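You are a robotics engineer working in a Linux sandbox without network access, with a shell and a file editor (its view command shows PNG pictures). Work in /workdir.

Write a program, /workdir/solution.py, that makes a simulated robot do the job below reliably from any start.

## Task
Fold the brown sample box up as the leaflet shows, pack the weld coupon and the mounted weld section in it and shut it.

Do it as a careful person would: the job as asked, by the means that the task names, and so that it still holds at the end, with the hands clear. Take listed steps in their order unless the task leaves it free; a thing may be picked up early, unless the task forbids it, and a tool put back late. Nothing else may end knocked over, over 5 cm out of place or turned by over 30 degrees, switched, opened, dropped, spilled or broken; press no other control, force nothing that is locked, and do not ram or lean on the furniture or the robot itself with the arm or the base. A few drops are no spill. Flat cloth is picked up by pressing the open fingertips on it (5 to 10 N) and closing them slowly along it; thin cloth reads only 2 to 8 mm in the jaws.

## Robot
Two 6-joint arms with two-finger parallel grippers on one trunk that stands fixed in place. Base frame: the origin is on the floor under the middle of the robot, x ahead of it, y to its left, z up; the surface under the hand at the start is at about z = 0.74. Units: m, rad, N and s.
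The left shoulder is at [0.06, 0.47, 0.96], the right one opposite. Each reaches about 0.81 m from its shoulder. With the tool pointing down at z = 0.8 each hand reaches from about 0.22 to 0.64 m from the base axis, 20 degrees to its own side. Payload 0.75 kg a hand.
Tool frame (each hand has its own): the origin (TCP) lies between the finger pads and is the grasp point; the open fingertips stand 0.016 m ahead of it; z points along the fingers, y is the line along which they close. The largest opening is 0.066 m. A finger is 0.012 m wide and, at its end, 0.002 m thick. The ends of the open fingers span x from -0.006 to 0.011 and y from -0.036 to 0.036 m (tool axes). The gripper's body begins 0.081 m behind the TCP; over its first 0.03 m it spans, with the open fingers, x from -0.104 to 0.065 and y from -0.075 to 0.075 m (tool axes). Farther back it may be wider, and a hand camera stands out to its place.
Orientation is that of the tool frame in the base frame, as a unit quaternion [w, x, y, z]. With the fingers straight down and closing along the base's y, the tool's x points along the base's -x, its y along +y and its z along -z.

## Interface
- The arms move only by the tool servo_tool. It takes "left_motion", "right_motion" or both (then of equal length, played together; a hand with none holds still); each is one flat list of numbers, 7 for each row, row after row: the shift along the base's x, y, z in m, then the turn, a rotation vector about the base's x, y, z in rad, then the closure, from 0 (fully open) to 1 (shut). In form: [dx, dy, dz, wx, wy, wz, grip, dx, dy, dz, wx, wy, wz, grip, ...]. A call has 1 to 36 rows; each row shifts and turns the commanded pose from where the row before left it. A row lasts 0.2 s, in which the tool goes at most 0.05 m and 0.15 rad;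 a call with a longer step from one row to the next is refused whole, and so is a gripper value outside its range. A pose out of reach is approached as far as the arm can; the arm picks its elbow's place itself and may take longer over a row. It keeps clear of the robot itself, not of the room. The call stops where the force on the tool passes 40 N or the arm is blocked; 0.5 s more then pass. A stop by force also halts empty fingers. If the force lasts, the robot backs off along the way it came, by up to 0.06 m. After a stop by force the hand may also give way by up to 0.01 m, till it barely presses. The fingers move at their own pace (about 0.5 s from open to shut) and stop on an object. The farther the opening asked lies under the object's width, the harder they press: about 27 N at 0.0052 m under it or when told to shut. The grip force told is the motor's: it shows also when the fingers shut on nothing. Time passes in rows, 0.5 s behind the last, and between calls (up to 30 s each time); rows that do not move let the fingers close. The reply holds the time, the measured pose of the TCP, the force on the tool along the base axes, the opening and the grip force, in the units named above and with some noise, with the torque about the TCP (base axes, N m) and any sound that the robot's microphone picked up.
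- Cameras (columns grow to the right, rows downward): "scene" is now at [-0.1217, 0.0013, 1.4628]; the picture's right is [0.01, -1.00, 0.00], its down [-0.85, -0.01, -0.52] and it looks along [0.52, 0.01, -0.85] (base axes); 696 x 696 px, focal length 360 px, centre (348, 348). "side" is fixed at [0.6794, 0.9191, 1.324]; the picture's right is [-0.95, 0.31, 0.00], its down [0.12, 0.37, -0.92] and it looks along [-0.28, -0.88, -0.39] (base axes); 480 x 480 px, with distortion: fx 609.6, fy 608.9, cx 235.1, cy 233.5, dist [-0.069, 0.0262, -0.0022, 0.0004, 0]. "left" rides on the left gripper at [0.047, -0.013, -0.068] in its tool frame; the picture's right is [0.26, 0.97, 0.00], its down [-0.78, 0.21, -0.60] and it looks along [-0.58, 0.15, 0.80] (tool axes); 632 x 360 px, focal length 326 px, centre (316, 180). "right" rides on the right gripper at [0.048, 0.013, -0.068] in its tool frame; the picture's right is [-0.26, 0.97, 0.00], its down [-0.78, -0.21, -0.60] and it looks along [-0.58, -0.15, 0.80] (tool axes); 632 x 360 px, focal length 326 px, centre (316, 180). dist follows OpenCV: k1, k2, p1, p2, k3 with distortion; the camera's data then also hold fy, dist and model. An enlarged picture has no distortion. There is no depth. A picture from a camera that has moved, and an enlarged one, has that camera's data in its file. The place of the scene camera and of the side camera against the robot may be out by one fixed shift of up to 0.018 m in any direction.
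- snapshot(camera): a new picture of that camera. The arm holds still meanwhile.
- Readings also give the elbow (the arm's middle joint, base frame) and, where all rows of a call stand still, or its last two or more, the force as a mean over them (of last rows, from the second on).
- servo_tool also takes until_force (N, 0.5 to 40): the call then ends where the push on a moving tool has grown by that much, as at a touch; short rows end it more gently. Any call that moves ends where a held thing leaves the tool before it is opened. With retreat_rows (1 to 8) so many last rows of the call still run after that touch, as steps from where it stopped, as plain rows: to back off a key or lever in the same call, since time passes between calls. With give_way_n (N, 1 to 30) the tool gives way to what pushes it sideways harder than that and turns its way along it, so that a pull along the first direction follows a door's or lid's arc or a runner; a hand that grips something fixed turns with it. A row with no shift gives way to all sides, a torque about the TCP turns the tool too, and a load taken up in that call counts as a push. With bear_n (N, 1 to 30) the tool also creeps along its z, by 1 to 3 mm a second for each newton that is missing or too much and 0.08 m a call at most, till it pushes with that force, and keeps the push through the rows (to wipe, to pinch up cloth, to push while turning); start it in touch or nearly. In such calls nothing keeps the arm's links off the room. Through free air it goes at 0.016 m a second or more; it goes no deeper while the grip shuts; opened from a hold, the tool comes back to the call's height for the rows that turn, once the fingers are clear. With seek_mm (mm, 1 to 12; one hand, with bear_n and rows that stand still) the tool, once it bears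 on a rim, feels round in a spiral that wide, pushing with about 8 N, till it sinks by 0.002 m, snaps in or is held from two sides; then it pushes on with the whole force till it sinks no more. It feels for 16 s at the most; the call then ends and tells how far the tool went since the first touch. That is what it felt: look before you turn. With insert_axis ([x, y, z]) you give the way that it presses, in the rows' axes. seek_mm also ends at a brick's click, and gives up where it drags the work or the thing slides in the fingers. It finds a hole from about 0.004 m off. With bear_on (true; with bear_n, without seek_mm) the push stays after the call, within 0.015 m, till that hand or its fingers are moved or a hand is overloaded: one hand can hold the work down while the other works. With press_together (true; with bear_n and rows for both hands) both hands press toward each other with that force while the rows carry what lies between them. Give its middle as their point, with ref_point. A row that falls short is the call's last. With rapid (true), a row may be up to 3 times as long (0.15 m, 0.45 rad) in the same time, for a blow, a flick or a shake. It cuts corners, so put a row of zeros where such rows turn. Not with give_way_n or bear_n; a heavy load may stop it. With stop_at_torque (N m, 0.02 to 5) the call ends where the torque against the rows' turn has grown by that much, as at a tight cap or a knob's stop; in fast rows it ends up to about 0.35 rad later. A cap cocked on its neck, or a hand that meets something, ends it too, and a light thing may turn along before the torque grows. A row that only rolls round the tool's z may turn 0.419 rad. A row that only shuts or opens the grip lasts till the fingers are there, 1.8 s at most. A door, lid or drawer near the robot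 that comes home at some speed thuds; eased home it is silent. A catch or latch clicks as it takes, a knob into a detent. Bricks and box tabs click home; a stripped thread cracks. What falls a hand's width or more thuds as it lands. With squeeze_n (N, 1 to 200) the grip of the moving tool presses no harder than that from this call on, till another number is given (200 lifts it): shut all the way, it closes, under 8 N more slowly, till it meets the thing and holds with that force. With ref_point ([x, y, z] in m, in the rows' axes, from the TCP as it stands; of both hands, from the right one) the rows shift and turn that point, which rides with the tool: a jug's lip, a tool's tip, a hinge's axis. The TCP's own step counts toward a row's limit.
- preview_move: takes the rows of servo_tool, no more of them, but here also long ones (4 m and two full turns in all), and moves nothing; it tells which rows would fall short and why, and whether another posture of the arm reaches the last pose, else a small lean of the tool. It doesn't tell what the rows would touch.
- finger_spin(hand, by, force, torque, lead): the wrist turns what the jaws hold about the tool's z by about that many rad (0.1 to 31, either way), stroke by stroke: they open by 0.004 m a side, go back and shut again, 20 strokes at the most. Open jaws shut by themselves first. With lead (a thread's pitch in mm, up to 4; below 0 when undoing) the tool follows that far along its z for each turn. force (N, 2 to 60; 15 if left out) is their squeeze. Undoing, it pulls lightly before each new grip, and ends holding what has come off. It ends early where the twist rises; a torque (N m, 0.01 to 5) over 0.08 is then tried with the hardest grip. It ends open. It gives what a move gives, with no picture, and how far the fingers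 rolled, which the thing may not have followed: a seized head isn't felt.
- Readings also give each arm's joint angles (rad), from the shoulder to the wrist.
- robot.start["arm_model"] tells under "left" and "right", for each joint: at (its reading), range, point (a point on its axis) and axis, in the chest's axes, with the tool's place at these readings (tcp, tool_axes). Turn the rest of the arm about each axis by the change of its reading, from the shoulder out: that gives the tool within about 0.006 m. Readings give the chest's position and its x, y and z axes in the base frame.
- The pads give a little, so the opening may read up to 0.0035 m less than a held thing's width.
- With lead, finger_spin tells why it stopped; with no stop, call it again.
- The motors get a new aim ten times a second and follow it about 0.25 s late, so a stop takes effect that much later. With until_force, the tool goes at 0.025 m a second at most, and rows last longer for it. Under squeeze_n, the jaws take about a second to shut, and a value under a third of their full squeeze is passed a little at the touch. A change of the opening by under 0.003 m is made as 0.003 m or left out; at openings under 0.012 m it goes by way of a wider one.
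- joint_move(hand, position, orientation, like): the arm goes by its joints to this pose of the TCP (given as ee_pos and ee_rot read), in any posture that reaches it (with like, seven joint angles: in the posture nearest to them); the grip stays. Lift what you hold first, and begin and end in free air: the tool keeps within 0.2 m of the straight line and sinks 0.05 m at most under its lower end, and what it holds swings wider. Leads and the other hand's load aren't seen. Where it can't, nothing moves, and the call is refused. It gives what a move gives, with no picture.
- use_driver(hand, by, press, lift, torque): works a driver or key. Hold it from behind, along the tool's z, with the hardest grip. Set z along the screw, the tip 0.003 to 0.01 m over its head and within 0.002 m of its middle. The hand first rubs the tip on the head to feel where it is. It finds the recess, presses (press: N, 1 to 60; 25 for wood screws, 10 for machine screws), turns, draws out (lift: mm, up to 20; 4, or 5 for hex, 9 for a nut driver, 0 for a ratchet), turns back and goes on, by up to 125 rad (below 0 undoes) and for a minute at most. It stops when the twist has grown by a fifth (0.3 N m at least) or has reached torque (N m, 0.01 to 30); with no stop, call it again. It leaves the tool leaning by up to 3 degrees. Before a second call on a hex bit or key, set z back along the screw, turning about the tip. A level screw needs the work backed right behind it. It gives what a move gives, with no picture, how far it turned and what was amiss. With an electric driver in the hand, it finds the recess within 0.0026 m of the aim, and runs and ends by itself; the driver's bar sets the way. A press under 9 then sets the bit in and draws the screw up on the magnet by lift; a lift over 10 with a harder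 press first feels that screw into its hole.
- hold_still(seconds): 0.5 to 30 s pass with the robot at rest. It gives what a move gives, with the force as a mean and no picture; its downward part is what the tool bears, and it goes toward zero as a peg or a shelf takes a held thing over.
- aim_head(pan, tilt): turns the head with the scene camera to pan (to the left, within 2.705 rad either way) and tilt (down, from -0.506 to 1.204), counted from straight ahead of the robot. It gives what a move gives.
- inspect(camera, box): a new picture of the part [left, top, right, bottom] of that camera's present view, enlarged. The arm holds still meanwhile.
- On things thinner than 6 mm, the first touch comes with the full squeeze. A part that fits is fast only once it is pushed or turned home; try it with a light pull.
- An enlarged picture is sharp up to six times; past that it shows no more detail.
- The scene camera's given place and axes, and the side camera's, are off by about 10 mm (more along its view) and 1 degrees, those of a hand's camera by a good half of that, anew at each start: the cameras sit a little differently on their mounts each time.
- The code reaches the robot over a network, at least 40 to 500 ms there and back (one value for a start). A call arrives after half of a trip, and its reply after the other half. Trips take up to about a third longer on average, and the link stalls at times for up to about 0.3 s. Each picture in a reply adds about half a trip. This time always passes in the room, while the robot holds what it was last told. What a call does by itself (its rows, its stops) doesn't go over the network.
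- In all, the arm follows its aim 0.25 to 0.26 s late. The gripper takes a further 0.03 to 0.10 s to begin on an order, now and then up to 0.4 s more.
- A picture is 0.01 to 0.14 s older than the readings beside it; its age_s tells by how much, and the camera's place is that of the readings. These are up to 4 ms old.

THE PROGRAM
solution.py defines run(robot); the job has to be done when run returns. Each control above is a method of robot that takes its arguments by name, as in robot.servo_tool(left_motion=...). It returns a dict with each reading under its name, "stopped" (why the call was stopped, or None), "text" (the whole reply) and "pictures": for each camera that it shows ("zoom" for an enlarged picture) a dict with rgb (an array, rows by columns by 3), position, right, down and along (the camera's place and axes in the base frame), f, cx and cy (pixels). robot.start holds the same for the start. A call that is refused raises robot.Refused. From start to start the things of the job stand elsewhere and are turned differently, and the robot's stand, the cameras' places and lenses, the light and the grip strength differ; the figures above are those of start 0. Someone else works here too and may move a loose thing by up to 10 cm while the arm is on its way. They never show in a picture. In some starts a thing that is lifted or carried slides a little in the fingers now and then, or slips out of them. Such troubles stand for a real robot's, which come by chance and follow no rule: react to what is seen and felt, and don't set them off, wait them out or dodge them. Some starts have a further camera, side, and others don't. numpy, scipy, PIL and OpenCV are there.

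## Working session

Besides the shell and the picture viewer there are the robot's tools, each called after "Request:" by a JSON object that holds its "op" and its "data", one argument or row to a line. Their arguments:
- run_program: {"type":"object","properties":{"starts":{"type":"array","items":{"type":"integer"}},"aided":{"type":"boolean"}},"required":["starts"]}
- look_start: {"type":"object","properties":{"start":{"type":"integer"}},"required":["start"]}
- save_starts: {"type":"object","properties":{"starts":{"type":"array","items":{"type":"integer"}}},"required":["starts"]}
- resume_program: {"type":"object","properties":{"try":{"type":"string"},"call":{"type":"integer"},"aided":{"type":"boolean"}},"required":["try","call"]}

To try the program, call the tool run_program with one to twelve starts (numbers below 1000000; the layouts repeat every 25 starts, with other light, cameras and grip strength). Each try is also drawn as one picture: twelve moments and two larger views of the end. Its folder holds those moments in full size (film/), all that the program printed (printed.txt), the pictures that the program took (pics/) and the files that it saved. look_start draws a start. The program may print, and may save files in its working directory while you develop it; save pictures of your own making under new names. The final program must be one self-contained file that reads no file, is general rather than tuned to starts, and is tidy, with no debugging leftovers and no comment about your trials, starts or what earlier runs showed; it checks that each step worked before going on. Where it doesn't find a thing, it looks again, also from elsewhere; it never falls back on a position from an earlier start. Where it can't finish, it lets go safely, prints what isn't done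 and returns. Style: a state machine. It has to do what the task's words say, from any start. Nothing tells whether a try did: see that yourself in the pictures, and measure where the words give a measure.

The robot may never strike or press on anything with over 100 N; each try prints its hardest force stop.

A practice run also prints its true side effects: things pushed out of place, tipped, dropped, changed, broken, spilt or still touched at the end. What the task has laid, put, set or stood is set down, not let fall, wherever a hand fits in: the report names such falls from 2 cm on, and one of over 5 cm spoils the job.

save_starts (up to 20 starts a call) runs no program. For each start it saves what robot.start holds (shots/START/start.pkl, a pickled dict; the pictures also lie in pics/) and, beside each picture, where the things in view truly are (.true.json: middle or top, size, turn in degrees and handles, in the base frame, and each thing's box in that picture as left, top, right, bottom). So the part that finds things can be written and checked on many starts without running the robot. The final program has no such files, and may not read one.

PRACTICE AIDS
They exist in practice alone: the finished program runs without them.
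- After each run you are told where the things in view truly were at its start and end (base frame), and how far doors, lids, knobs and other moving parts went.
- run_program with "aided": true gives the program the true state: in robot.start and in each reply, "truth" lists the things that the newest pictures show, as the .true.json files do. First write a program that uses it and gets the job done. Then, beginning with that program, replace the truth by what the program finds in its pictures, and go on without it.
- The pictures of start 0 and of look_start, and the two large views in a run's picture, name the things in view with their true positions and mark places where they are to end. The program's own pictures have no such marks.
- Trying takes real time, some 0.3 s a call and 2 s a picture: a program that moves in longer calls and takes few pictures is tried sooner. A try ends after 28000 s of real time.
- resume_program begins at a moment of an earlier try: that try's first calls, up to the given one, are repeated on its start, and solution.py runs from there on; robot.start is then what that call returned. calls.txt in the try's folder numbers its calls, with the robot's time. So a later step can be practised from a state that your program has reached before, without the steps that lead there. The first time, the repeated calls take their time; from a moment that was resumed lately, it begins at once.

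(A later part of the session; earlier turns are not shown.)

```bash
cd /workdir/dev; ls -la; wc -l *.py; cat a_geo.py
```

```text
total 116
drwxr-xr-x 3 agent agent  4096 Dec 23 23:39 .
drwxr-xr-x 8 agent agent  4096 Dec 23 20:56 ..
-rw-r--r-- 1 agent agent  9996 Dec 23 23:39 a_geo.py
-rw-r--r-- 1 agent agent  6177 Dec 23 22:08 b_arm.py
-rw-r--r-- 1 agent agent  6923 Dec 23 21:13 base.py
-rw-r--r-- 1 agent agent  5293 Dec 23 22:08 c_plan.py
-rw-r--r-- 1 agent agent 10827 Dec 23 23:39 d_ops.py
-rw-r--r-- 1 agent agent  3577 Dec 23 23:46 dbg.py
-rw-r--r-- 1 agent agent   245 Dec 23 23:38 e10.py
-rw-r--r-- 1 agent agent  4330 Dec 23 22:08 e7.py
-rw-r--r-- 1 agent agent  1139 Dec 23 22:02 e8.py
-rw-r--r-- 1 agent agent  2555 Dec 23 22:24 e9.py
-rw-r--r-- 1 agent agent  2050 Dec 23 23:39 fake.py
-rw-r--r-- 1 agent agent  2326 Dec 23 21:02 kin.py
-rwxr-xr-x 1 agent agent   375 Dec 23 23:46 last.sh
-rwxr-xr-x 1 agent agent   137 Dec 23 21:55 mk.sh
-rw-r--r-- 1 agent agent   735 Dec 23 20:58 mont.py
drwxr-xr-x 2 agent agent  4096 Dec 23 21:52 old
-rw-r--r-- 1 agent agent   549 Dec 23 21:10 tools.py
-rw-r--r-- 1 agent agent   375 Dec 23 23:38 x_common.py
  239 a_geo.py
  137 b_arm.py
  116 base.py
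  111 c_plan.py
  215 d_ops.py
   54 dbg.py
    6 e10.py
   68 e7.py
   22 e8.py
   38 e9.py
   31 fake.py
   47 kin.py
   12 mont.py
   14 tools.py
    9 x_common.py
 1119 total
import cv2
import numpy as np
from scipy.spatial import ConvexHull
from scipy.spatial.transform import Rotation

MM = 1e-3
TABLE = 0.74
UP = np.array([0.0, 0.0, 1.0])
HANDS = ("left", "right")
rad, deg = np.radians, np.degrees


# ---------------------------------------------------------------- geometry

def unit(v):
    v = np.asarray(v, float)
    return v / np.linalg.norm(v, axis=-1, keepdims=True)


def rot(v):
    return Rotation.from_rotvec(np.array(v, float)).as_matrix()


def rotvec(R):
    return Rotation.from_matrix(np.array(R)).as_rotvec()


def turn(axis, angle):
    """Rotation matrices about the x (0), y (1) or z (2) axis, for one angle or many."""
    c, s = np.cos(angle), np.sin(angle)
    i, j = (axis + 1) % 3, (axis + 2) % 3
    R = np.zeros(np.shape(angle) + (3, 3))
    R[..., axis, axis] = 1
    R[..., i, i], R[..., j, j], R[..., j, i], R[..., i, j] = c, c, s, -s
    return R


def frame(z, y):
    """Tool orientation with the fingers along z, closing as nearly as may be along y."""
    z = unit(z)
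    y = unit(y - z * np.sum(y * z, -1, keepdims=True))
    return np.stack([np.cross(y, z), y, z], -1)


def wrap(angle):
    return (angle + np.pi) % (2 * np.pi) - np.pi


def other(hand):
    return HANDS[hand == "left"]


def outline_points(corners, step):
    corners = np.asarray(corners, float)
    return np.vstack([np.linspace(a, b, max(1, int(np.ceil(np.linalg.norm(b - a) / step))), endpoint=False)
                      for a, b in zip(corners, np.roll(corners, -1, 0))])


class Solid:
    """A convex body: tells how far points lie outside it, and has points of its own."""

    def __init__(self, corners, step=0.015):
        corners = np.asarray(corners, float)
        hull = ConvexHull(corners)
        self.planes = np.unique(hull.equations.round(5), axis=0)
        edges = {tuple(sorted((t[i], t[i - 1]))) for t in hull.simplices for i in range(3)}
        self.points = np.unique(np.vstack([outline_points(corners[list(e)], step) for e in edges]).round(5), axis=0)
        self.corners = corners

    @classmethod
    def block(cls, xs, ys, zs, step=0.015):
        return cls([(x * MM, y * MM, z * MM) for x in xs for y in ys for z in zs], step)

    def distance(self, points):
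        return (points @ self.planes[:, :3].T + self.planes[:, 3]).max(-1)


# ---------------------------------------------------------------- the arms' shape

SHOULDER = {"left": np.array([0.06, 0.47, 0.96]), "right": np.array([0.06, -0.47, 0.96])}
UPPER_ARM, FOREARM, HAND_LENGTH, ELBOW_SET = np.hypot(0.06, 0.3), 0.3, 0.1997, np.arctan2(0.06, 0.3)
OPENING, TIP = 0.066, np.array([0.0025, 0.0, 0.016])
PLATFORM = Solid.block((-200, 185), (-620, 620), (770, 835), 1)
PALM = [Solid.block((-37, 37), (-75, 75), (-108, -81)), Solid.block((-32, 32), (-28, 28), (-215, -108), 0.025),
        Solid.block((-104, -37), (-25, 25), (-155, -95), 0.025), Solid.block((37, 66), (-28, 28), (-100, -66), 0.025)]
PALM_POINTS = np.vstack([part.points for part in PALM])
FINGER = {side: Solid([((2.5 + k * half) * MM, side * y * MM, z * MM) for k in (-1, 1)
                       for z, half, ys in ((16, 5, (0, 2)), (-37, 22, (4, 24)), (-59, 29, (6, 26)), (-81, 29, (6, 26)))
                       for y in ys], 0.006) for side in (-1, 1)}


def fingertip(side, grip):
    """The inner edge of one fingertip (side -1 or 1), or the middle between both (0), in the tool's frame."""
    return TIP + [0, side * OPENING / 2 * (1 - grip), 0]


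def finger_points(side, grip):
    return FINGER[side].points + fingertip(side, grip) - TIP


def forward(hand, q):
    """TCP, orientation, and the six joints' axes and places."""
    waist = turn(2, q[0])
    elbow = SHOULDER[hand] + waist @ turn(1, q[1] + ELBOW_SET)[:, 2] * UPPER_ARM
    fore = waist @ turn(1, q[1] + q[2])
    wrist = elbow + fore[:, 2] * FOREARM
    rolled = fore @ turn(2, q[3])
    R = rolled @ turn(1, q[4]) @ turn(2, q[5])
    axes = np.array([UP, waist[:, 1], waist[:, 1], fore[:, 2], rolled[:, 1], R[:, 2]])
    places = np.array([SHOULDER[hand], SHOULDER[hand], elbow, wrist, wrist, wrist])
    return wrist + R[:, 2] * HAND_LENGTH, R, axes, places


def inverse(hand, p, R):
    """Joint angles for one TCP pose or many; an arm that falls short comes out stretched."""
    w = p - R[..., 2] * HAND_LENGTH - SHOULDER[hand]
    c = np.clip((np.sum(w * w, -1) - UPPER_ARM ** 2 - FOREARM ** 2) / (2 * UPPER_ARM * FOREARM), -1, 1)
    bend = np.arccos(c)
    waist = np.arctan2(w[..., 1], w[..., 0])
    lean = (np.arctan2(np.hypot(w[..., 0], w[..., 1]), w[..., 2])
            - np.arctan2(FOREARM * np.sin(bend), UPPER_ARM + FOREARM * c))
    M = np.swapaxes(turn(2, waist) @ turn(1, lean + bend), -1, -2) @ R
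    return np.stack([waist, lean - ELBOW_SET, bend + ELBOW_SET, np.arctan2(M[..., 1, 2], M[..., 0, 2]),
                     np.arccos(np.clip(M[..., 2, 2], -1, 1)), np.arctan2(M[..., 2, 1], -M[..., 2, 0])], -1)


def jacobian(hand, q, point):
    _, _, axes, places = forward(hand, q)
    return np.vstack([np.cross(axes, point - places).T, axes.T])


def strain(q):
    """Cost of a posture: grows toward a stretched elbow, a straight wrist and the joints' ends."""
    bend, roll, pitch, spin = deg(q[..., 2] - ELBOW_SET), abs(deg(q[..., 3])), deg(q[..., 4]), abs(deg(q[..., 5]))
    cost = 0
    for value, easy, limit in ((bend, 40, 14), (pitch, 26, 8), (pitch, 105, 122), (roll, 120, 166), (spin, 135, 168)):
        x = np.maximum(0, (value - easy) / (limit - easy))
        cost = cost + np.where(x > 1, np.inf, 2 * x ** 2)
    return cost


# ---------------------------------------------------------------- the box's shape

CARD = 0.0028


class Panel:
    """One panel of the flat blank, in mm about the floor's middle, with y toward the lid."""

    def __init__(self, parent, out, hinge, corners):
        self.parent, self.out = parent, np.array([*out, 0.0])
        self.axis = np.cross(self.out, UP)
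        self.corners = np.array([(x, y, 0.0) for x, y in corners]) * MM
        self.hinge = self.out * hinge * MM
        self.hinge = self.hinge + self.axis * np.mean(self.corners @ self.axis)
        self.length = np.max((self.corners - self.hinge) @ self.out)
        self.solid = Solid(np.vstack([self.corners + UP * CARD / 2, self.corners - UP * CARD / 2]), 1)
        middle = self.corners.mean(0)
        self.points = np.vstack([outline_points(middle + (self.corners - middle) * k, step)
                                 for k, step in ((1, 0.007), (0.65, 0.014), (0.3, 0.014))])

    def at(self, out, along=0.0, up=0.0):
        return self.hinge + self.out * out + self.axis * along + UP * up


def make_panels():
    def mirrored(half):
        return half + [(-x, y) for x, y in reversed(half)]

    panels = {
        "floor": Panel(None, (0, 1), 0, mirrored([(91.5, -81.5), (91.5, 81.5)])),
        "front wall": Panel("floor", (0, -1), 81.5, mirrored([(93, -129.6), (93, -81.5)])),
        "wall top": Panel("front wall", (0, -1), 129.6, mirrored([(89, -136.3), (89, -129.6)])),
        "inner wall": Panel("wall top", (0, -1), 136.3, mirrored(
            [(33.5, -181.2), (33.5, -184.4), (69, -184.4), (69, -181.2), (86.4, -181.2), (89, -136.3)])),
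        "back wall": Panel("floor", (0, 1), 81.5, mirrored([(91.5, 81.5), (91.5, 129.7)])),
        "lid": Panel("back wall", (0, 1), 129.7, mirrored([(87.5, 129.7), (87.5, 282.6)])),
        "flap": Panel("lid", (0, 1), 282.6, mirrored([(81.9, 282.6), (70.5, 322.5)]))}
    for name, s in (("right", 1), ("left", -1)):
        def add(part, parent, out, hinge, corners):
            panels[f"{name} {part}"] = Panel(parent, out, hinge, [(s * x, y) for x, y in corners][::s])

        add("side", "floor", (s, 0), 91.5, [(91.5, -78.5), (139.8, -78.5), (139.8, 78.5), (91.5, 78.5)])
        add("front ear", f"{name} side", (0, -1), 78.3,
            [(95, -137.3), (128.2, -137.3), (137.8, -117.5), (137.8, -78.3), (95, -78.3)])
        add("back ear", f"{name} side", (0, 1), 78.3,
            [(95, 78.3), (137.8, 78.3), (137.8, 113.6), (127.7, 133.4), (95, 133.4)])
        add("wing", "lid", (s, 0), 87, [(87, 135.7), (94.7, 137.4), (103.5, 142.7), (111.2, 152.3), (118.8, 164.6),
                                        (126.9, 179.5), (126.9, 260.5), (87, 275.5)])
    return panels


PANELS = make_panels()


class Box:
    """Where the box lies and how far each crease is folded (degrees)."""

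    def __init__(self, R, p, angles=None):
        self.R, self.p = R, np.asarray(p, float)
        self.angles = {name: 0.0 for name in PANELS if name != "floor"}
        self.angles.update(angles or {})
        self.frames = {"floor": (R, self.p)}

    @classmethod
    def lying(cls, x, y, yaw, angles=None):
        return cls(turn(2, yaw), (x, y, TABLE + CARD / 2), angles)

    @property
    def yaw(self):
        return np.arctan2(self.R[1, 0], self.R[0, 0])

    def folded(self, angles):
        return Box(self.R, self.p, {**self.angles, **angles})

    def rocked(self, angle):
        """The box tipped about the lid's crease, as when the raised lid is pressed down by this angle."""
        back = rot(-self.R[:, 0] * rad(angle))
        pivot = self.point("lid", PANELS["lid"].hinge)
        return Box(back @ self.R, pivot + back @ (self.p - pivot), self.angles)

    def frame(self, name):
        if name not in self.frames:
            panel = PANELS[name]
            R, p = self.frame(panel.parent)
            fold = rot(panel.axis * rad(self.angles[name]))
            self.frames[name] = R @ fold, p + R @ (panel.hinge - fold @ panel.hinge)
        return self.frames[name]

    def point(self, name, flat):
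        R, p = self.frame(name)
        return flat @ R.T + p

    def at(self, x, y, z=0.0):
        """A point given in mm in the floor's frame, with z counted from the table."""
        return self.p + self.R @ (np.array([x, y, z]) * MM - UP * CARD / 2)

    def cloud(self, names=PANELS):
        return np.vstack([self.point(name, PANELS[name].points) for name in names])
```

```bash
cd /workdir/dev; cat b_arm.py; cat c_plan.py
```

```text
# ---------------------------------------------------------------- driving the soft arms

STIFFNESS = np.array([65.0, 250.0, 200.0, 60.0, 100.0, 8.0])
SAG = np.array([0.0, 2.07, 1.8, 10.5, 3.5, 0.0]) * 1e-3
STICTION = np.array([1.5, 4.7, 6.3, 2.5, 2.4, 1.9]) * 1e-3
LOAD_STICTION = np.array([0.0, 0.96, 0.0, 0.0, 0.0, 0.0]) * 1e-3


def weight_torque(hand, q):
    _, R, axes, places = forward(hand, q)
    elbow, wrist = places[2], places[3]
    links = ((0.3 * SHOULDER[hand] + 0.7 * elbow, 0.9, 2), ((elbow + wrist) / 2, 1.2, 3), (wrist + R[:, 2] * 0.09, 0.9, 6))
    return sum(np.sum(axes * np.cross(centre - places, -UP * 9.81 * mass), 1) * (np.arange(6) < joints)
               for centre, mass, joints in links)


class Trouble(Exception):
    """A move that cannot be made, or did not go as it should."""


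class Arm:
    """One arm. Goals are given for a point on the tool; the command leads them by what friction and load take."""

    def __init__(self, hand, reply):
        self.hand, self.point, self.offset = hand, TIP, np.zeros(3)
        self.read(reply)
        self.grip = float(np.clip(1 - self.width / OPENING, 0, 1))
        self.lag, self.bias = np.zeros(6), np.zeros(6)
        self.restart()

    def read(self, reply):
        w, x, y, z = reply[self.hand + "_ee_rot"]
        self.p, self.R = np.array(reply[self.hand + "_ee_pos"]), Rotation.from_quat([x, y, z, w]).as_matrix()
        self.q = inverse(self.hand, self.p, self.R)
        self.force, self.width = np.array(reply[self.hand + "_force"]), reply[self.hand + "_gripper_width"]

    def restart(self):
        self.command = self.goal = (self.p, self.R)
        self.push, self.bias = np.zeros(3), np.zeros(6)

    @property
    def tip(self):
        return self.p + self.R @ self.point + self.offset

    @property
    def aim(self):
        return self.goal[0] + self.goal[1] @ self.point + self.offset

    @property
    def error(self):
        return self.tip - self.aim

    def register(self):
        """In free air, takes what is left of the error as a mistake about the pose that the robot was commanded to."""
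        self.command = (self.command[0] + self.p - self.goal[0], self.command[1] @ self.goal[1].T @ self.R)
        self.goal = (self.p, self.R)

    def anchor(self, mask=np.eye(3)):
        """Takes the place where the tool has been stopped as its goal."""
        self.goal = (self.goal[0] + mask @ self.error, self.goal[1])

    def correct(self, gain=0.9, mask=np.eye(3)):
        twist = rotvec(self.goal[1] @ self.R.T) * gain
        self.bias = self.bias + np.r_[-gain * mask @ self.error - np.cross(twist, self.R @ self.point), twist]

    def rows(self, way):
        """Rows for a list of waypoints: to, R, grip, push, and step or rows to pace them."""
        rows = []
        q = inverse(self.hand, *self.goal)
        for w in way:
            start, R, push, grip = self.aim - self.offset, self.goal[1], self.push, self.grip
            shift = np.asarray(w["to"]) - self.offset - start if "to" in w else np.zeros(3)
            swing = rotvec(w.get("R", R) @ R.T)
            n = int(max(w.get("rows", 1), np.ceil(np.linalg.norm(shift) / w.get("step", 0.04) - 1e-6),
                        np.ceil(np.linalg.norm(swing) / 0.13 - 1e-6)))
            for k in np.arange(1, n + 1) / n:
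                tip, Rk = start + shift * k, rot(swing * k) @ R
                self.goal = (tip - Rk @ self.point, Rk)
                self.push = push + (w.get("push", push) - push) * k
                self.grip = grip + (w.get("grip", grip) - grip) * k
                before, q = q, inverse(self.hand, *self.goal)
                self.lag = np.clip(self.lag + (q - before) / 0.003, -1, 1)
                if "heading" in w:
                    motion = np.linalg.pinv(jacobian(self.hand, q, tip), 0.01) @ np.r_[w["heading"], 0, 0, 0]
                    self.lag = np.clip(motion * 2, -1, 1)
                weight = weight_torque(self.hand, q)
                lead = ((STICTION + LOAD_STICTION * abs(weight)) * self.lag - SAG * weight
                        + jacobian(self.hand, q, tip)[:3].T @ self.push / STIFFNESS)
                lead = self.bias + jacobian(self.hand, q, self.goal[0]) @ lead
                command = (self.goal[0] + lead[:3], rot(lead[3:]) @ Rk)
                d, r = command[0] - self.command[0], rotvec(command[1] @ self.command[1].T)
                parts = int(max(1, np.ceil(np.linalg.norm(d) / 0.0495), np.ceil(np.linalg.norm(r) / 0.149)))
                rows += [[*d / parts, *r / parts, float(np.clip(self.grip, 0, 1))]] * parts
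                self.command = command
        return rows


class Body:
    """Both arms, and the calls that move them."""

    def __init__(self, robot):
        self.robot = robot
        self.arms = {hand: Arm(hand, robot.start) for hand in HANDS}
        self.sounds = ""

    def move(self, ways, **options):
        rows = {hand: self.arms[hand].rows(way) for hand, way in ways.items()}
        count = max(map(len, rows.values())) + 1
        for hand in rows:
            rows[hand] += [[0.0] * 6 + rows[hand][-1][6:]] * (count - len(rows[hand]))
        for first in range(0, count, 36):
            reply = self.robot.servo_tool(**{hand + "_motion": [float(x) for row in r[first:first + 36] for x in row]
                                             for hand, r in rows.items()}, **options)
            self.update(reply, ways)
            if reply["stopped"]:
                for hand in rows:
                    self.arms[hand].restart()
                raise Trouble(reply["stopped"])

    def update(self, reply, hands=()):
        for arm in self.arms.values():
            arm.read(reply)
        self.sounds += reply["text"]

    def settle(self, *hands, within=0.001, tries=3):
        for _ in range(tries):
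            astray = [hand for hand in hands if np.linalg.norm(self.arms[hand].error) > within]
            if not astray:
                return
            for hand in astray:
                self.arms[hand].correct()
            self.move({hand: [{}] for hand in astray})

    def wait(self, seconds):
        self.update(self.robot.hold_still(seconds=seconds))


# ---------------------------------------------------------------- choosing how to hold the hands

HOVER = 0.11
HOME = {hand: (np.array([0.27, s * 0.42, 1.03]), frame(-UP, np.array([s * 0.2, 1.0, 0.0])))
        for hand, s in (("left", 1), ("right", -1))}


def tool_directions(tilts, step=15):
    return np.array([[np.sin(t) * np.cos(a), np.sin(t) * np.sin(a), -np.cos(t)]
                     for t in rad(tilts) for a in rad(np.arange(0, 360 if t else 1, step))])


def any_roll(directions, step=30):
    return np.array([frame(z, np.array([0.0, 1.0, 0.0])) @ turn(2, a)
                     for z in directions for a in rad(np.arange(0, 360, step))])


def overhang(R, side, grip):
    """How far the lowest corner of a fingertip lies under its inner edge."""
    points = np.vstack([finger_points(s, grip) for s in ((side,) if side else (-1, 1))])
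    return (fingertip(side, grip) @ R[2]) - (points @ R[2]).min()


def crowding(gap, wanted):
    return np.inf if gap < 0 else 4 * max(0, 1 - gap / wanted) ** 2


class Stroke:
    """One way for a hand to do a piece of work: a fixed orientation and a path for a point on the tool.

    Each step of the path has the box as it will then be. The fingers in `touching` may meet the panels in `touched`.
    """

    def __init__(self, hand, R, point, grip, path, boxes, cost=0.0, touching=(-1, 1), touched=()):
        self.hand, self.R, self.point, self.grip, self.path, self.boxes = hand, R, point, grip, np.array(path), boxes
        self.touching, self.touched = touching, touched
        self.tcps = self.path - R @ point
        self.joints = inverse(hand, np.vstack([self.tcps, self.tcps[[0, -1]] + UP * HOVER]), R)
        costs = strain(self.joints)
        self.cost = cost + max(costs[:-2].max(), 0.3 * costs[-2:].max())
        if np.ptp(self.joints[:, 3:], axis=0).max() > 2.4:
            self.cost = np.inf
        self.fingers = np.vstack([finger_points(side, grip) for side in (-1, 1)])
        self.hull = np.vstack([PALM_POINTS, self.fingers]) @ R.T
        self.cost += crowding((PALM_POINTS @ R[2]).min() + self.tcps[:, 2].min() - TABLE - 0.004, 0.02)
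        if (self.fingers @ R[2]).min() + self.tcps[:, 2].min() < TABLE - 0.001:
            self.cost = np.inf

    def finger_gap(self, side, local):
        return FINGER[side].distance(local - fingertip(side, self.grip) + TIP).min()

    def check(self, scenery):
        """Adds the cost of coming near the box and the things around."""
        palm = finger = room = np.inf
        for tcp, q, box in zip(self.tcps, self.joints, self.boxes):
            whole = (box.cloud() - tcp) @ self.R
            rest = (box.cloud([name for name in PANELS if name not in self.touched]) - tcp) @ self.R
            palm = min(palm, *(part.distance(whole).min() for part in PALM))
            finger = min(finger, *(self.finger_gap(side, rest if side in self.touching else whole) for side in (-1, 1)))
            room = min(room, room_gap(self.hand, q, self.hull + tcp, scenery))
        self.cost += crowding(palm - 0.003, 0.02) + crowding(finger - 0.002, 0.008) + crowding(room - 0.008, 0.03)
        return self.cost

    def gap(self, other_stroke):
        points = other_stroke.hull + other_stroke.tcps[-1]
        gap = np.inf
        for tcp in self.tcps:
            local = (points - tcp) @ self.R
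            gap = min(gap, *(part.distance(local).min() for part in PALM),
                      *(self.finger_gap(side, local) for side in (-1, 1)))
        return gap


def room_gap(hand, q, hull, scenery):
    places = forward(hand, q)[3]
    forearm = np.linspace(places[2], places[3], 6)
    return min(min(thing.distance(hull).min(), thing.distance(forearm).min() - 0.04) for thing in scenery)


def shortlist(strokes, scenery, count):
    """For each hand, the cheapest strokes that keep clear of everything."""
    best = {hand: [] for hand in HANDS}
    for stroke in sorted((s for s in strokes if np.isfinite(s.cost)), key=lambda s: s.cost):
        kept = best[stroke.hand]
        if (len(kept) < count or stroke.cost < kept[count - 1].cost) and np.isfinite(stroke.check(scenery)):
            kept.append(stroke)
            kept.sort(key=lambda s: s.cost)
    return best["left"][:count] + best["right"][:count]


def best_pair(workers, holders):
    """The cheapest working stroke and holding stroke, by different hands, that keep clear of each other."""
    best, least = None, np.inf
    pairs = [(w, h) for w in workers for h in holders if w.hand != h.hand]
    for worker, holder in sorted(pairs, key=lambda pair: pair[0].cost + pair[1].cost):
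        if worker.cost + holder.cost >= least:
            break
        cost = worker.cost + holder.cost + crowding(worker.gap(holder) - 0.015, 0.03)
        if cost < least:
            best, least = (worker, holder), cost
    return best, least


def joint_way(arm, goal, grip):
    """Waypoints that carry the arm to these joint angles along a straight line in joint space."""
    start = inverse(arm.hand, *arm.goal)
    n = int(np.ceil(np.abs((goal - start) / [0.06, 0.07, 0.1, 0.13, 0.13, 0.13]).max())) or 1
    poses = [forward(arm.hand, q)[:2] for q in np.linspace(start, goal, n + 1)[1:]]
    return [dict(to=p + R @ arm.point + arm.offset, R=R, grip=grip, step=0.05) for p, R in poses]
```

```bash
cd /workdir/dev; cat d_ops.py; cat dbg.py; cat x_common.py; cat e10.py; cat mk.sh last.sh; cat tools.py
```

```text
VERTICAL, LEVEL = np.diag([0.0, 0.0, 1.0]), np.diag([1.0, 1.0, 0.0])
PRESSING = any_roll(tool_directions((0, 15, 30, 42), 30))


def flat(x, y, z=1.4):
    return np.array([x, y, z]) * MM


def pressing_strokes(routes, boxes, hands=HANDS, touched=("floor", "lid", "back wall")):
    """Strokes that bring the shut fingertips to each of these lists of places."""
    for hand in hands:
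        for path, cost in routes:
            easy = np.isfinite(strain(inverse(hand, path[-1] - PRESSING @ TIP, PRESSING)))
            for R in PRESSING[easy]:
                yield Stroke(hand, R, TIP, 1.0, path + UP * overhang(R, 0, 1.0), boxes, cost + 1.5 * (1 + R[2, 2]), touched=touched)


def ramp_orientations(axis, inward, least=28):
    """Orientations in which one open finger's inner face is a ramp under an edge that runs along this axis."""
    for z in tool_directions((28, 35, 42, 50)):
        face = unit(np.cross(z, axis))
        face = face * np.sign(face[2])
        rake = deg(np.arcsin(face[2]))
        if z @ inward > 0 and least <= rake <= 62:
            for side in (-1, 1):
                yield frame(z, -side * face), side, ((45 - min(rake, 45)) / 20) ** 2 + 0.8 * (z @ axis) ** 2


class Hands(Body):
    scenery = [PLATFORM]

    def travel(self, targets):
        ways = {}
        for hand, (p, R, grip) in targets.items():
            ways[hand] = joint_way(self.arms[hand], inverse(hand, p, R), grip)
        self.move(ways)

    def home(self, *hands):
        hands = hands or HANDS
        self.travel({hand: (*HOME[hand], self.arms[hand].grip) for hand in hands})
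        for hand in hands:
            if np.linalg.norm(self.arms[hand].error) > 0.004:
                self.register(hand)

    def register(self, hand):
        arm = self.arms[hand]
        q = inverse(hand, *HOME[hand])
        self.move({hand: joint_way(arm, q - 0.06, arm.grip) + [dict(to=HOME[hand][0] + HOME[hand][1] @ arm.point + arm.offset, R=HOME[hand][1], rows=2)]})
        arm.register()

    def hover(self, *strokes):
        for k in strokes:
            self.arms[k.hand].point = k.point
            print('  ',desc(k))
        self.travel({k.hand: (k.tcps[0] + UP * HOVER, k.R, k.grip) for k in strokes})

    def let_go(self, *hands, by=UP * 0.02):
        for hand in hands:
            arm = self.arms[hand]
            arm.anchor()
            arm.bias = np.zeros(6)
        self.move({hand: [dict(push=np.zeros(3), rows=2, heading=unit(by)), dict(to=self.arms[hand].aim + by, step=0.01)] for hand in hands})

    def rise(self, *hands):
        self.move({hand: [dict(to=self.arms[hand].aim * [1, 1, 0] + UP * (TABLE + HOVER + 0.02))] for hand in hands})

    def touch(self, spots):
        """Lowers the fingertips till they rest on what lies at these places."""
        self.move({hand: [dict(to=spot + UP * 0.03), dict(to=spot + UP * 0.008, step=0.011)] for hand, spot in spots.items()})
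        self.settle(*spots, within=0.0015, tries=1)
        sinking = dict(spots)
        for depth in np.arange(-0.002, 0.018, 0.003):
            before = {hand: self.arms[hand].tip[2] for hand in sinking}
            self.move({hand: [dict(to=spot - UP * depth, step=0.004, heading=-UP)] for hand, spot in sinking.items()})
            sinking = {hand: spot for hand, spot in sinking.items()
                       if depth < 0 or self.arms[hand].error[2] < 0.002 or before[hand] - self.arms[hand].tip[2] > 0.001}
            if not sinking:
                break
        for hand in spots:
            self.arms[hand].anchor(VERTICAL)

    def press(self, hand, spot, force):
        self.touch({hand: spot})
        self.move({hand: [dict(push=-force * UP, rows=3, heading=-UP)]})

    def drag(self, box, target):
        shift, swing = target.p - box.p, wrap(target.yaw - box.yaw)
        n = int(max(2, np.linalg.norm(shift) / 0.03, abs(swing) / 0.12))
        boxes = [Box.lying(*(box.p + shift * k)[:2], box.yaw + swing * k, box.angles) for k in np.linspace(0, 1, n + 1)]
        keys = [boxes[0], boxes[n // 2], boxes[-1]]
        groups = []
        for spots in ([("floor", flat(x, -55)) for x in (-40, 40)], [("lid", flat(x, y)) for x in (-40, 40) for y in (170, 240)]):
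            routes = [([b.point(*spot) for b in keys], 0.0) for spot in spots]
            groups.append(shortlist(pressing_strokes(routes, keys), self.scenery, 25))
        pair, _ = best_pair(*groups)
        self.hover(*pair)
        self.touch({k.hand: k.path[0] for k in pair})
        self.move({k.hand: [dict(push=-5 * UP, rows=2)] for k in pair})
        spots = {k.hand: box.R.T @ (self.arms[k.hand].tip - box.p) for k in pair}
        for a, b in zip(boxes, boxes[1:]):
            self.move({hand: [dict(to=b.point("floor", spot), rows=3, push=-5 * UP + 2.5 * unit(b.point("floor", spot) - a.point("floor", spot)))]
                       for hand, spot in spots.items()})
        self.let_go(*HANDS)
        self.rise(*HANDS)
        self.home()

    def leave(self, *hands):
        self.rise(*hands)
        self.home(*hands)

    def pair(self, workers, holders):
        pair, _ = best_pair(shortlist(workers, self.scenery, 30), shortlist(holders, self.scenery, 80))
        if pair is None:
            raise Trouble("no way for the hands")
        return pair

    def slide(self, hand, way, force):
        """Slides a fingertip lightly along the table till it stops at an edge."""
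        arm = self.arms[hand]
        start = arm.tip
        self.move({hand: [dict(push=-1.5 * UP, heading=UP, rows=2)]})
        for k in range(8):
            before = arm.tip
            gone = (before - start) @ way
            self.move({hand: [dict(to=start + way * (gone + 0.002), heading=way, rows=2,
                                   push=force * min(1, 0.35 + 0.25 * k) * way - 1.5 * UP)]})
            if k >= 3 and (arm.tip - before) @ way < 0.0007:
                return arm.tip
            if gone > 0.02:
                break
        raise Trouble("the fingertip found no edge")

    def scoop_lid(self, box, top=50):
        flap, lid = PANELS["flap"], PANELS["lid"]
        out, axis, radius = box.R @ flap.out, box.R @ flap.axis, flap.length + lid.length
        boxes = [box.folded({"lid": a}) for a in (0, top / 2, top)]
        edge = np.array([b.point("flap", flap.at(flap.length)) for b in boxes])
        workers = (Stroke(hand, R, fingertip(side, 0), 0.0, edge + UP * (overhang(R, side, 0) - CARD / 2), boxes, cost,
                          (side,), ("flap",)) for hand in HANDS for R, side, cost in ramp_orientations(axis, -out, 20))
        holders = pressing_strokes([([box.at(x, 103, 2.8)], abs(x) / 50) for x in (-40, 0, 40)], boxes[-1:], touched=("back wall", "floor"))
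        worker, holder = self.pair(workers, holders)
        hand, arm = worker.hand, self.arms[worker.hand]
        self.hover(worker, holder)
        self.press(holder.hand, holder.path[0], 14)
        self.touch({hand: worker.path[0] + out * 0.008})
        hinge = self.slide(hand, -out, 5) - out * radius

        def arc(angle, inward, lift):
            c, s = np.cos(rad(angle)), np.sin(rad(angle))
            along, across = out * c + UP * s, UP * c - out * s
            return dict(to=hinge + along * radius, push=across * lift - along * inward, step=0.01)

        self.move({hand: [arc(0, 5, 0), arc(0.7, 5, 0.5), arc(3, 5, 0.5)]})
        for angle in np.linspace(3, top, 6)[1:]:
            self.move({hand: [arc(angle - 5, 5, 1), arc(angle, 5, 1)]})
            radius = np.linalg.norm(arm.tip - hinge)
        self.move({hand: [arc(angle, 3, 0) for angle in np.arange(top, 20, -5)]})
        self.let_go(hand, by=out * 0.03)
        self.let_go(holder.hand)
        self.leave(*HANDS)

    def sweep(self, hand, place, angles, hold, back):
        """Carries a fingertip round a crease, holds it there so that the crease sets, and goes back."""
        arm = self.arms[hand]
        for a, b in zip(angles, angles[1:]):
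            self.move({hand: [dict(to=place(x), rows=2) for x in ((a + b) / 2, b)]})
            arm.correct(0.7)
        self.settle(hand)
        self.wait(hold)
        arm.bias = arm.bias * 0.5
        self.move({hand: [dict(to=place(x), rows=2) for x in np.linspace(angles[-1], back, 7)[1:]]})

    def fold_side(self, box, name, top=150):
        panel = PANELS[name]
        out, axis, radius = box.R @ panel.out, box.R @ panel.axis, panel.length - 0.010
        rocked, pressed = box.rocked(9), box.rocked(min(13, box.angles["lid"]))
        angles = (45, 90, 120, top)
        boxes = [rocked, rocked] + [box.folded({name: a}) for a in angles]

        def place(angle, along):
            return box.folded({name: angle}).point(name, panel.at(radius, along, -0.0024))

        def path(along, lift):
            return ([box.point(name, panel.at(d, along, 0.003 + lift)) for d in (panel.length + 0.014, radius)]
                    + [place(a, along) for a in angles])

        ears = [n for n, p in PANELS.items() if p.parent == name]
        workers = (Stroke(hand, R, fingertip(side, 0), 0.0, path(along, overhang(R, side, 0)), boxes,
                          cost + (along / 0.06) ** 2, (side,), (name, *ears))
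                   for along in (-0.035, 0, 0.035) for hand in HANDS for R, side, cost in ramp_orientations(axis, -out))
        s = panel.out[0]
        holders = pressing_strokes([([pressed.point("lid", flat(0, 195)), box.at(s * x, y, 2.8)], ((x - 20) / 50) ** 2 + (y / 60) ** 2)
                                    for x in (20, -10, -40) for y in (-30, 0, 30)], [pressed, boxes[-1]])
        worker, holder = self.pair(workers, holders)
        along = (worker.path[0] - box.point(name, panel.hinge)) @ axis
        self.hover(holder)
        rise = box.point("lid", flat(0, 195)) - pressed.point("lid", flat(0, 195))
        self.move({holder.hand: [dict(to=holder.path[0] + rise + UP * 0.012), dict(to=holder.path[0], step=0.008)]})
        self.settle(holder.hand, tries=1)
        look(self,box)
        self.hover(worker)
        self.move({worker.hand: [dict(to=worker.path[0] + UP * 0.02), dict(to=worker.path[0], step=0.01)]})
        self.settle(worker.hand, within=0.002, tries=1)
        self.move({worker.hand: [dict(to=worker.path[1], step=0.008)]})
        zoom_at(self.robot,'side',worker.path[1],0.35)
        self.move({holder.hand: [dict(to=holder.path[0] + rise, step=0.008), dict(to=holder.path[0] + rise + UP * 0.03), dict(to=holder.path[1] + UP * 0.06)]})
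        self.press(holder.hand, holder.path[1], 20)
        look(self,box); zoom_at(self.robot,'side',worker.path[1],0.35); self.robot.quiet=False
        self.sweep(worker.hand, lambda a: place(a, along), np.linspace(10, top, 7), 12, 60)
        self.robot.quiet=True
        self.let_go(worker.hand, by=out * 0.02)
        self.let_go(holder.hand)
        self.leave(*HANDS)


import builtins, pickle, time
_LOG=open('out.txt','w')
def print(*a): builtins.print(*a,file=_LOG,flush=True)
np.set_printoptions(precision=3,suppress=True,linewidth=200)
TN={'lid flap':'flap','right lid wing':'right wing','left lid wing':'left wing'}
SHORT={'right side':'Rs','left side':'Ls','right front ear':'Rfe','left front ear':'Lfe','right back ear':'Rbe','left back ear':'Lbe','front wall':'fw','wall top':'wt','inner wall':'iw','back wall':'bw','lid':'lid','right wing':'Rw','left wing':'Lw','flap':'fl'}
class Spy:
    """wraps robot: logs calls, keeps the latest truth"""
    def __init__(s,robot):
        s.r=robot; s.start=robot.start; s.Refused=robot.Refused; s.T={}; s.n=0; s.shown={}; s.tag=''; s.quiet=False; s.ref=None; s._sc=None; s.note('start',{},robot.start)
    def note(s,name,k,r):
        for t in r.get('truth',[]): s.T[t['name']]=t
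        d={a:b for a,b in r.items() if a!='pictures'}; d['call']=name; d['tag']=s.tag
        d['pics']={c:{a:b for a,b in p.items() if a!='rgb'} for c,p in r.get('pictures',{}).items()}
        with open('log.pkl','ab') as f: pickle.dump(d,f)
        s.last=r
    def __getattr__(s,name):
        def call(**k):
            r=getattr(s.r,name)(**k); s.n+=1; s.note(name,k,r); return r
        return call
    def angles(s): return {TN.get(n[17:],n[17:]):t['now'] for n,t in s.T.items() if 'now' in t}
    def box(s):
        b=s.T['brown sample box']; return Box.lying(*b['centre'][:2],rad(b['yaw']),s.angles())
    def news(s,key='look'):
        b=s.T.get('brown sample box')
        if not b: return ''
        d={SHORT[k]:v for k,v in s.angles().items()}; d['box']=(*np.round(np.array(b['centre'][:2])*1000).astype(int).tolist(),b['yaw'],b['tilt'])
        old=s.shown.setdefault(key,{}); out={k:v for k,v in d.items() if (v!=old.get(k) if k=='box' else abs(v-old.get(k,0))>0.9)}
        old.update(out); return ' '.join(f'{k}={v}' for k,v in out.items()).replace(', ',',')
def _ints(v): return '['+' '.join(str(int(round(x))) for x in v)+']'
_update=Body.update
def _logged(self,reply,hands=()):
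    _update(self,reply,hands); s=self.robot
    if not isinstance(s,Spy): return
    ref=getattr(s,'ref',None) or Box.lying(0,0,0)
    extra=[l for l in reply['text'].split('\n') if not l.startswith(('left_','right_','left joints','right joints','chest','head','time_s','stops so far'))]
    import inspect
    fr=[f.function for f in inspect.stack(0)[2:5] if f.function not in ('move','run','<module>')]
    print(s.n,'/'.join(fr[:1]),' | '.join(f"{h[0]}{_ints((A.tip-ref.at(0,0))@ref.R*1000)} e{_ints(A.error@ref.R*1000)} F{_ints(A.force@ref.R)}"+(f' w{A.width*1000:.0f}' if 0.002<A.width<0.064 else '') for h in hands for A in [self.arms[h]]),s.news('step'),' '.join(extra)[:160])
Body.update=_logged
def proj(c,P):
    d=np.asarray(P,float)-c['position']; z=d@c['along']
    return np.stack([c['cx']+c['f']*(d@c['right'])/z,c['cy']+c.get('fy',c['f'])*(d@c['down'])/z],-1)
def zoom_at(robot,cam,P,size):
    c=robot.start['pictures'][cam] if cam=='side' or not hasattr(robot,'_sc') or not isinstance(robot._sc,dict) else robot._sc
    u=proj(c,P); h=size/2*c['f']/((np.asarray(P)-c['position'])@c['along']); H,W=c['rgb'].shape[:2]; h=min(h,H/2-1)
    u=np.clip(u,[h,h],[W-h,H-h])
    return robot.inspect(camera=cam,box=[int(x) for x in (u[0]-h,u[1]-h,u[0]+h,u[1]+h)])
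def desc(k):
    z=k.R[:,2]; return f"{k.hand} dir{deg(np.arctan2(z[1],z[0])):.0f} tilt{deg(np.arccos(-z[2])):.0f} q{_ints(deg(k.joints[0]))} cost{k.cost:.2f}"
import os
if os.environ.get('FAKE'): Hands.slide=lambda s,h,w,f: s.arms[h].tip

def look(b,ref=None):
    b.robot.snapshot(camera='scene'); print('  look',b.robot.n,b.robot.news()); b.robot.ref=ref or b.robot.box(); return b.robot.box()
def bring(b,box,x,y,yaw):
    for i in range(3):
        T=Box.lying(x,y,rad(yaw))
        if np.linalg.norm(T.p-box.p)<0.012 and abs(wrap(T.yaw-box.yaw))<0.06: break
        b.drag(box,T); box=look(b)
    return box
def run(robot):
    S=Spy(robot); S.quiet=True; b=Hands(S); b.home(); box=look(b)
    box=bring(b,box,0.455,0.02,150)
    b.scoop_lid(box); box=look(b)
    b.fold_side(box,'right side'); box=look(b)
    b.fold_side(box,'left side'); box=look(b)
#!/bin/bash
cd /workdir/dev; cat a_geo.py b_arm.py c_plan.py d_ops.py dbg.py "$@" > ../solution.py; python3 -m py_compile ../solution.py
#!/bin/bash
# last.sh            -> notes only; last.sh A B [run] -> calls A..B
cd /workdir; R=${3:-$(ls -d runs/* | tail -1)}
if [ -z "$1" ]; then echo $R $(date +%T); grep -v '^[0-9]' $R/out.txt | cut -c1-200 | tr -s ' '; grep -v '^ *[~^]' $R/printed.txt | tail -4 | cut -c1-200
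else awk -v a=$1 -v b=$2 '/^[0-9]/{n=$1} n>=a&&n<=b' $R/out.txt | cut -c1-220 | tr -s ' '; fi
from kin import *
import glob
def load(f):
    c={k:(np.array(v) if isinstance(v,list) else v) for k,v in json.load(open(f[:-4]+'.json')).items()}
    c['rgb']=cv2.imread(f)[:,:,::-1].copy(); return c
def proj(c,P):
    d=np.asarray(P,float)-c['position']; z=d@c['along']
    return np.stack([c['cx']+c['f']*(d@c['right'])/z,c['cy']+c.get('fy',c['f'])*(d@c['down'])/z],-1)
def readlog(run):
    out=[]
    with open(f'{run}/log.pkl','rb') as f:
        while True:
            try: out.append(pickle.load(f))
            except EOFError: return out
```

```bash
cd /workdir; ls runs | tail -5; dev/last.sh 30 62 runs/019_start10; ls runs/019_start10 runs/019_start10/pics start0/pics
```

```text
016_start3
016_start31
017_start10
018_start10
019_start10
runs/019_start10:
calls.txt
film
film.png
log.pkl
out.txt
pics
printed.txt
solution.py

runs/019_start10/pics:
000_left.json
000_left.png
000_right.json
000_right.png
000_scene.json
000_scene.png
000_side.json
000_side.png
005_scene.json
005_scene.png
024_scene.json
024_scene.png
041_scene.json
041_scene.png
083_scene.json
083_scene.png
088_scene.json
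088_scene.png
094_zoom.json
094_zoom.png
102_scene.json
102_scene.png
103_zoom.json
103_zoom.png
121_scene.json
121_scene.png
126_scene.json
126_scene.png
131_zoom.json
131_zoom.png
141_scene.json
141_scene.png
142_zoom.json
142_zoom.png
162_scene.json
162_scene.png

start0/pics:
000_left.json
000_left.png
000_right.json
000_right.png
000_scene.json
000_scene.png
000_side.json
000_side.png
```

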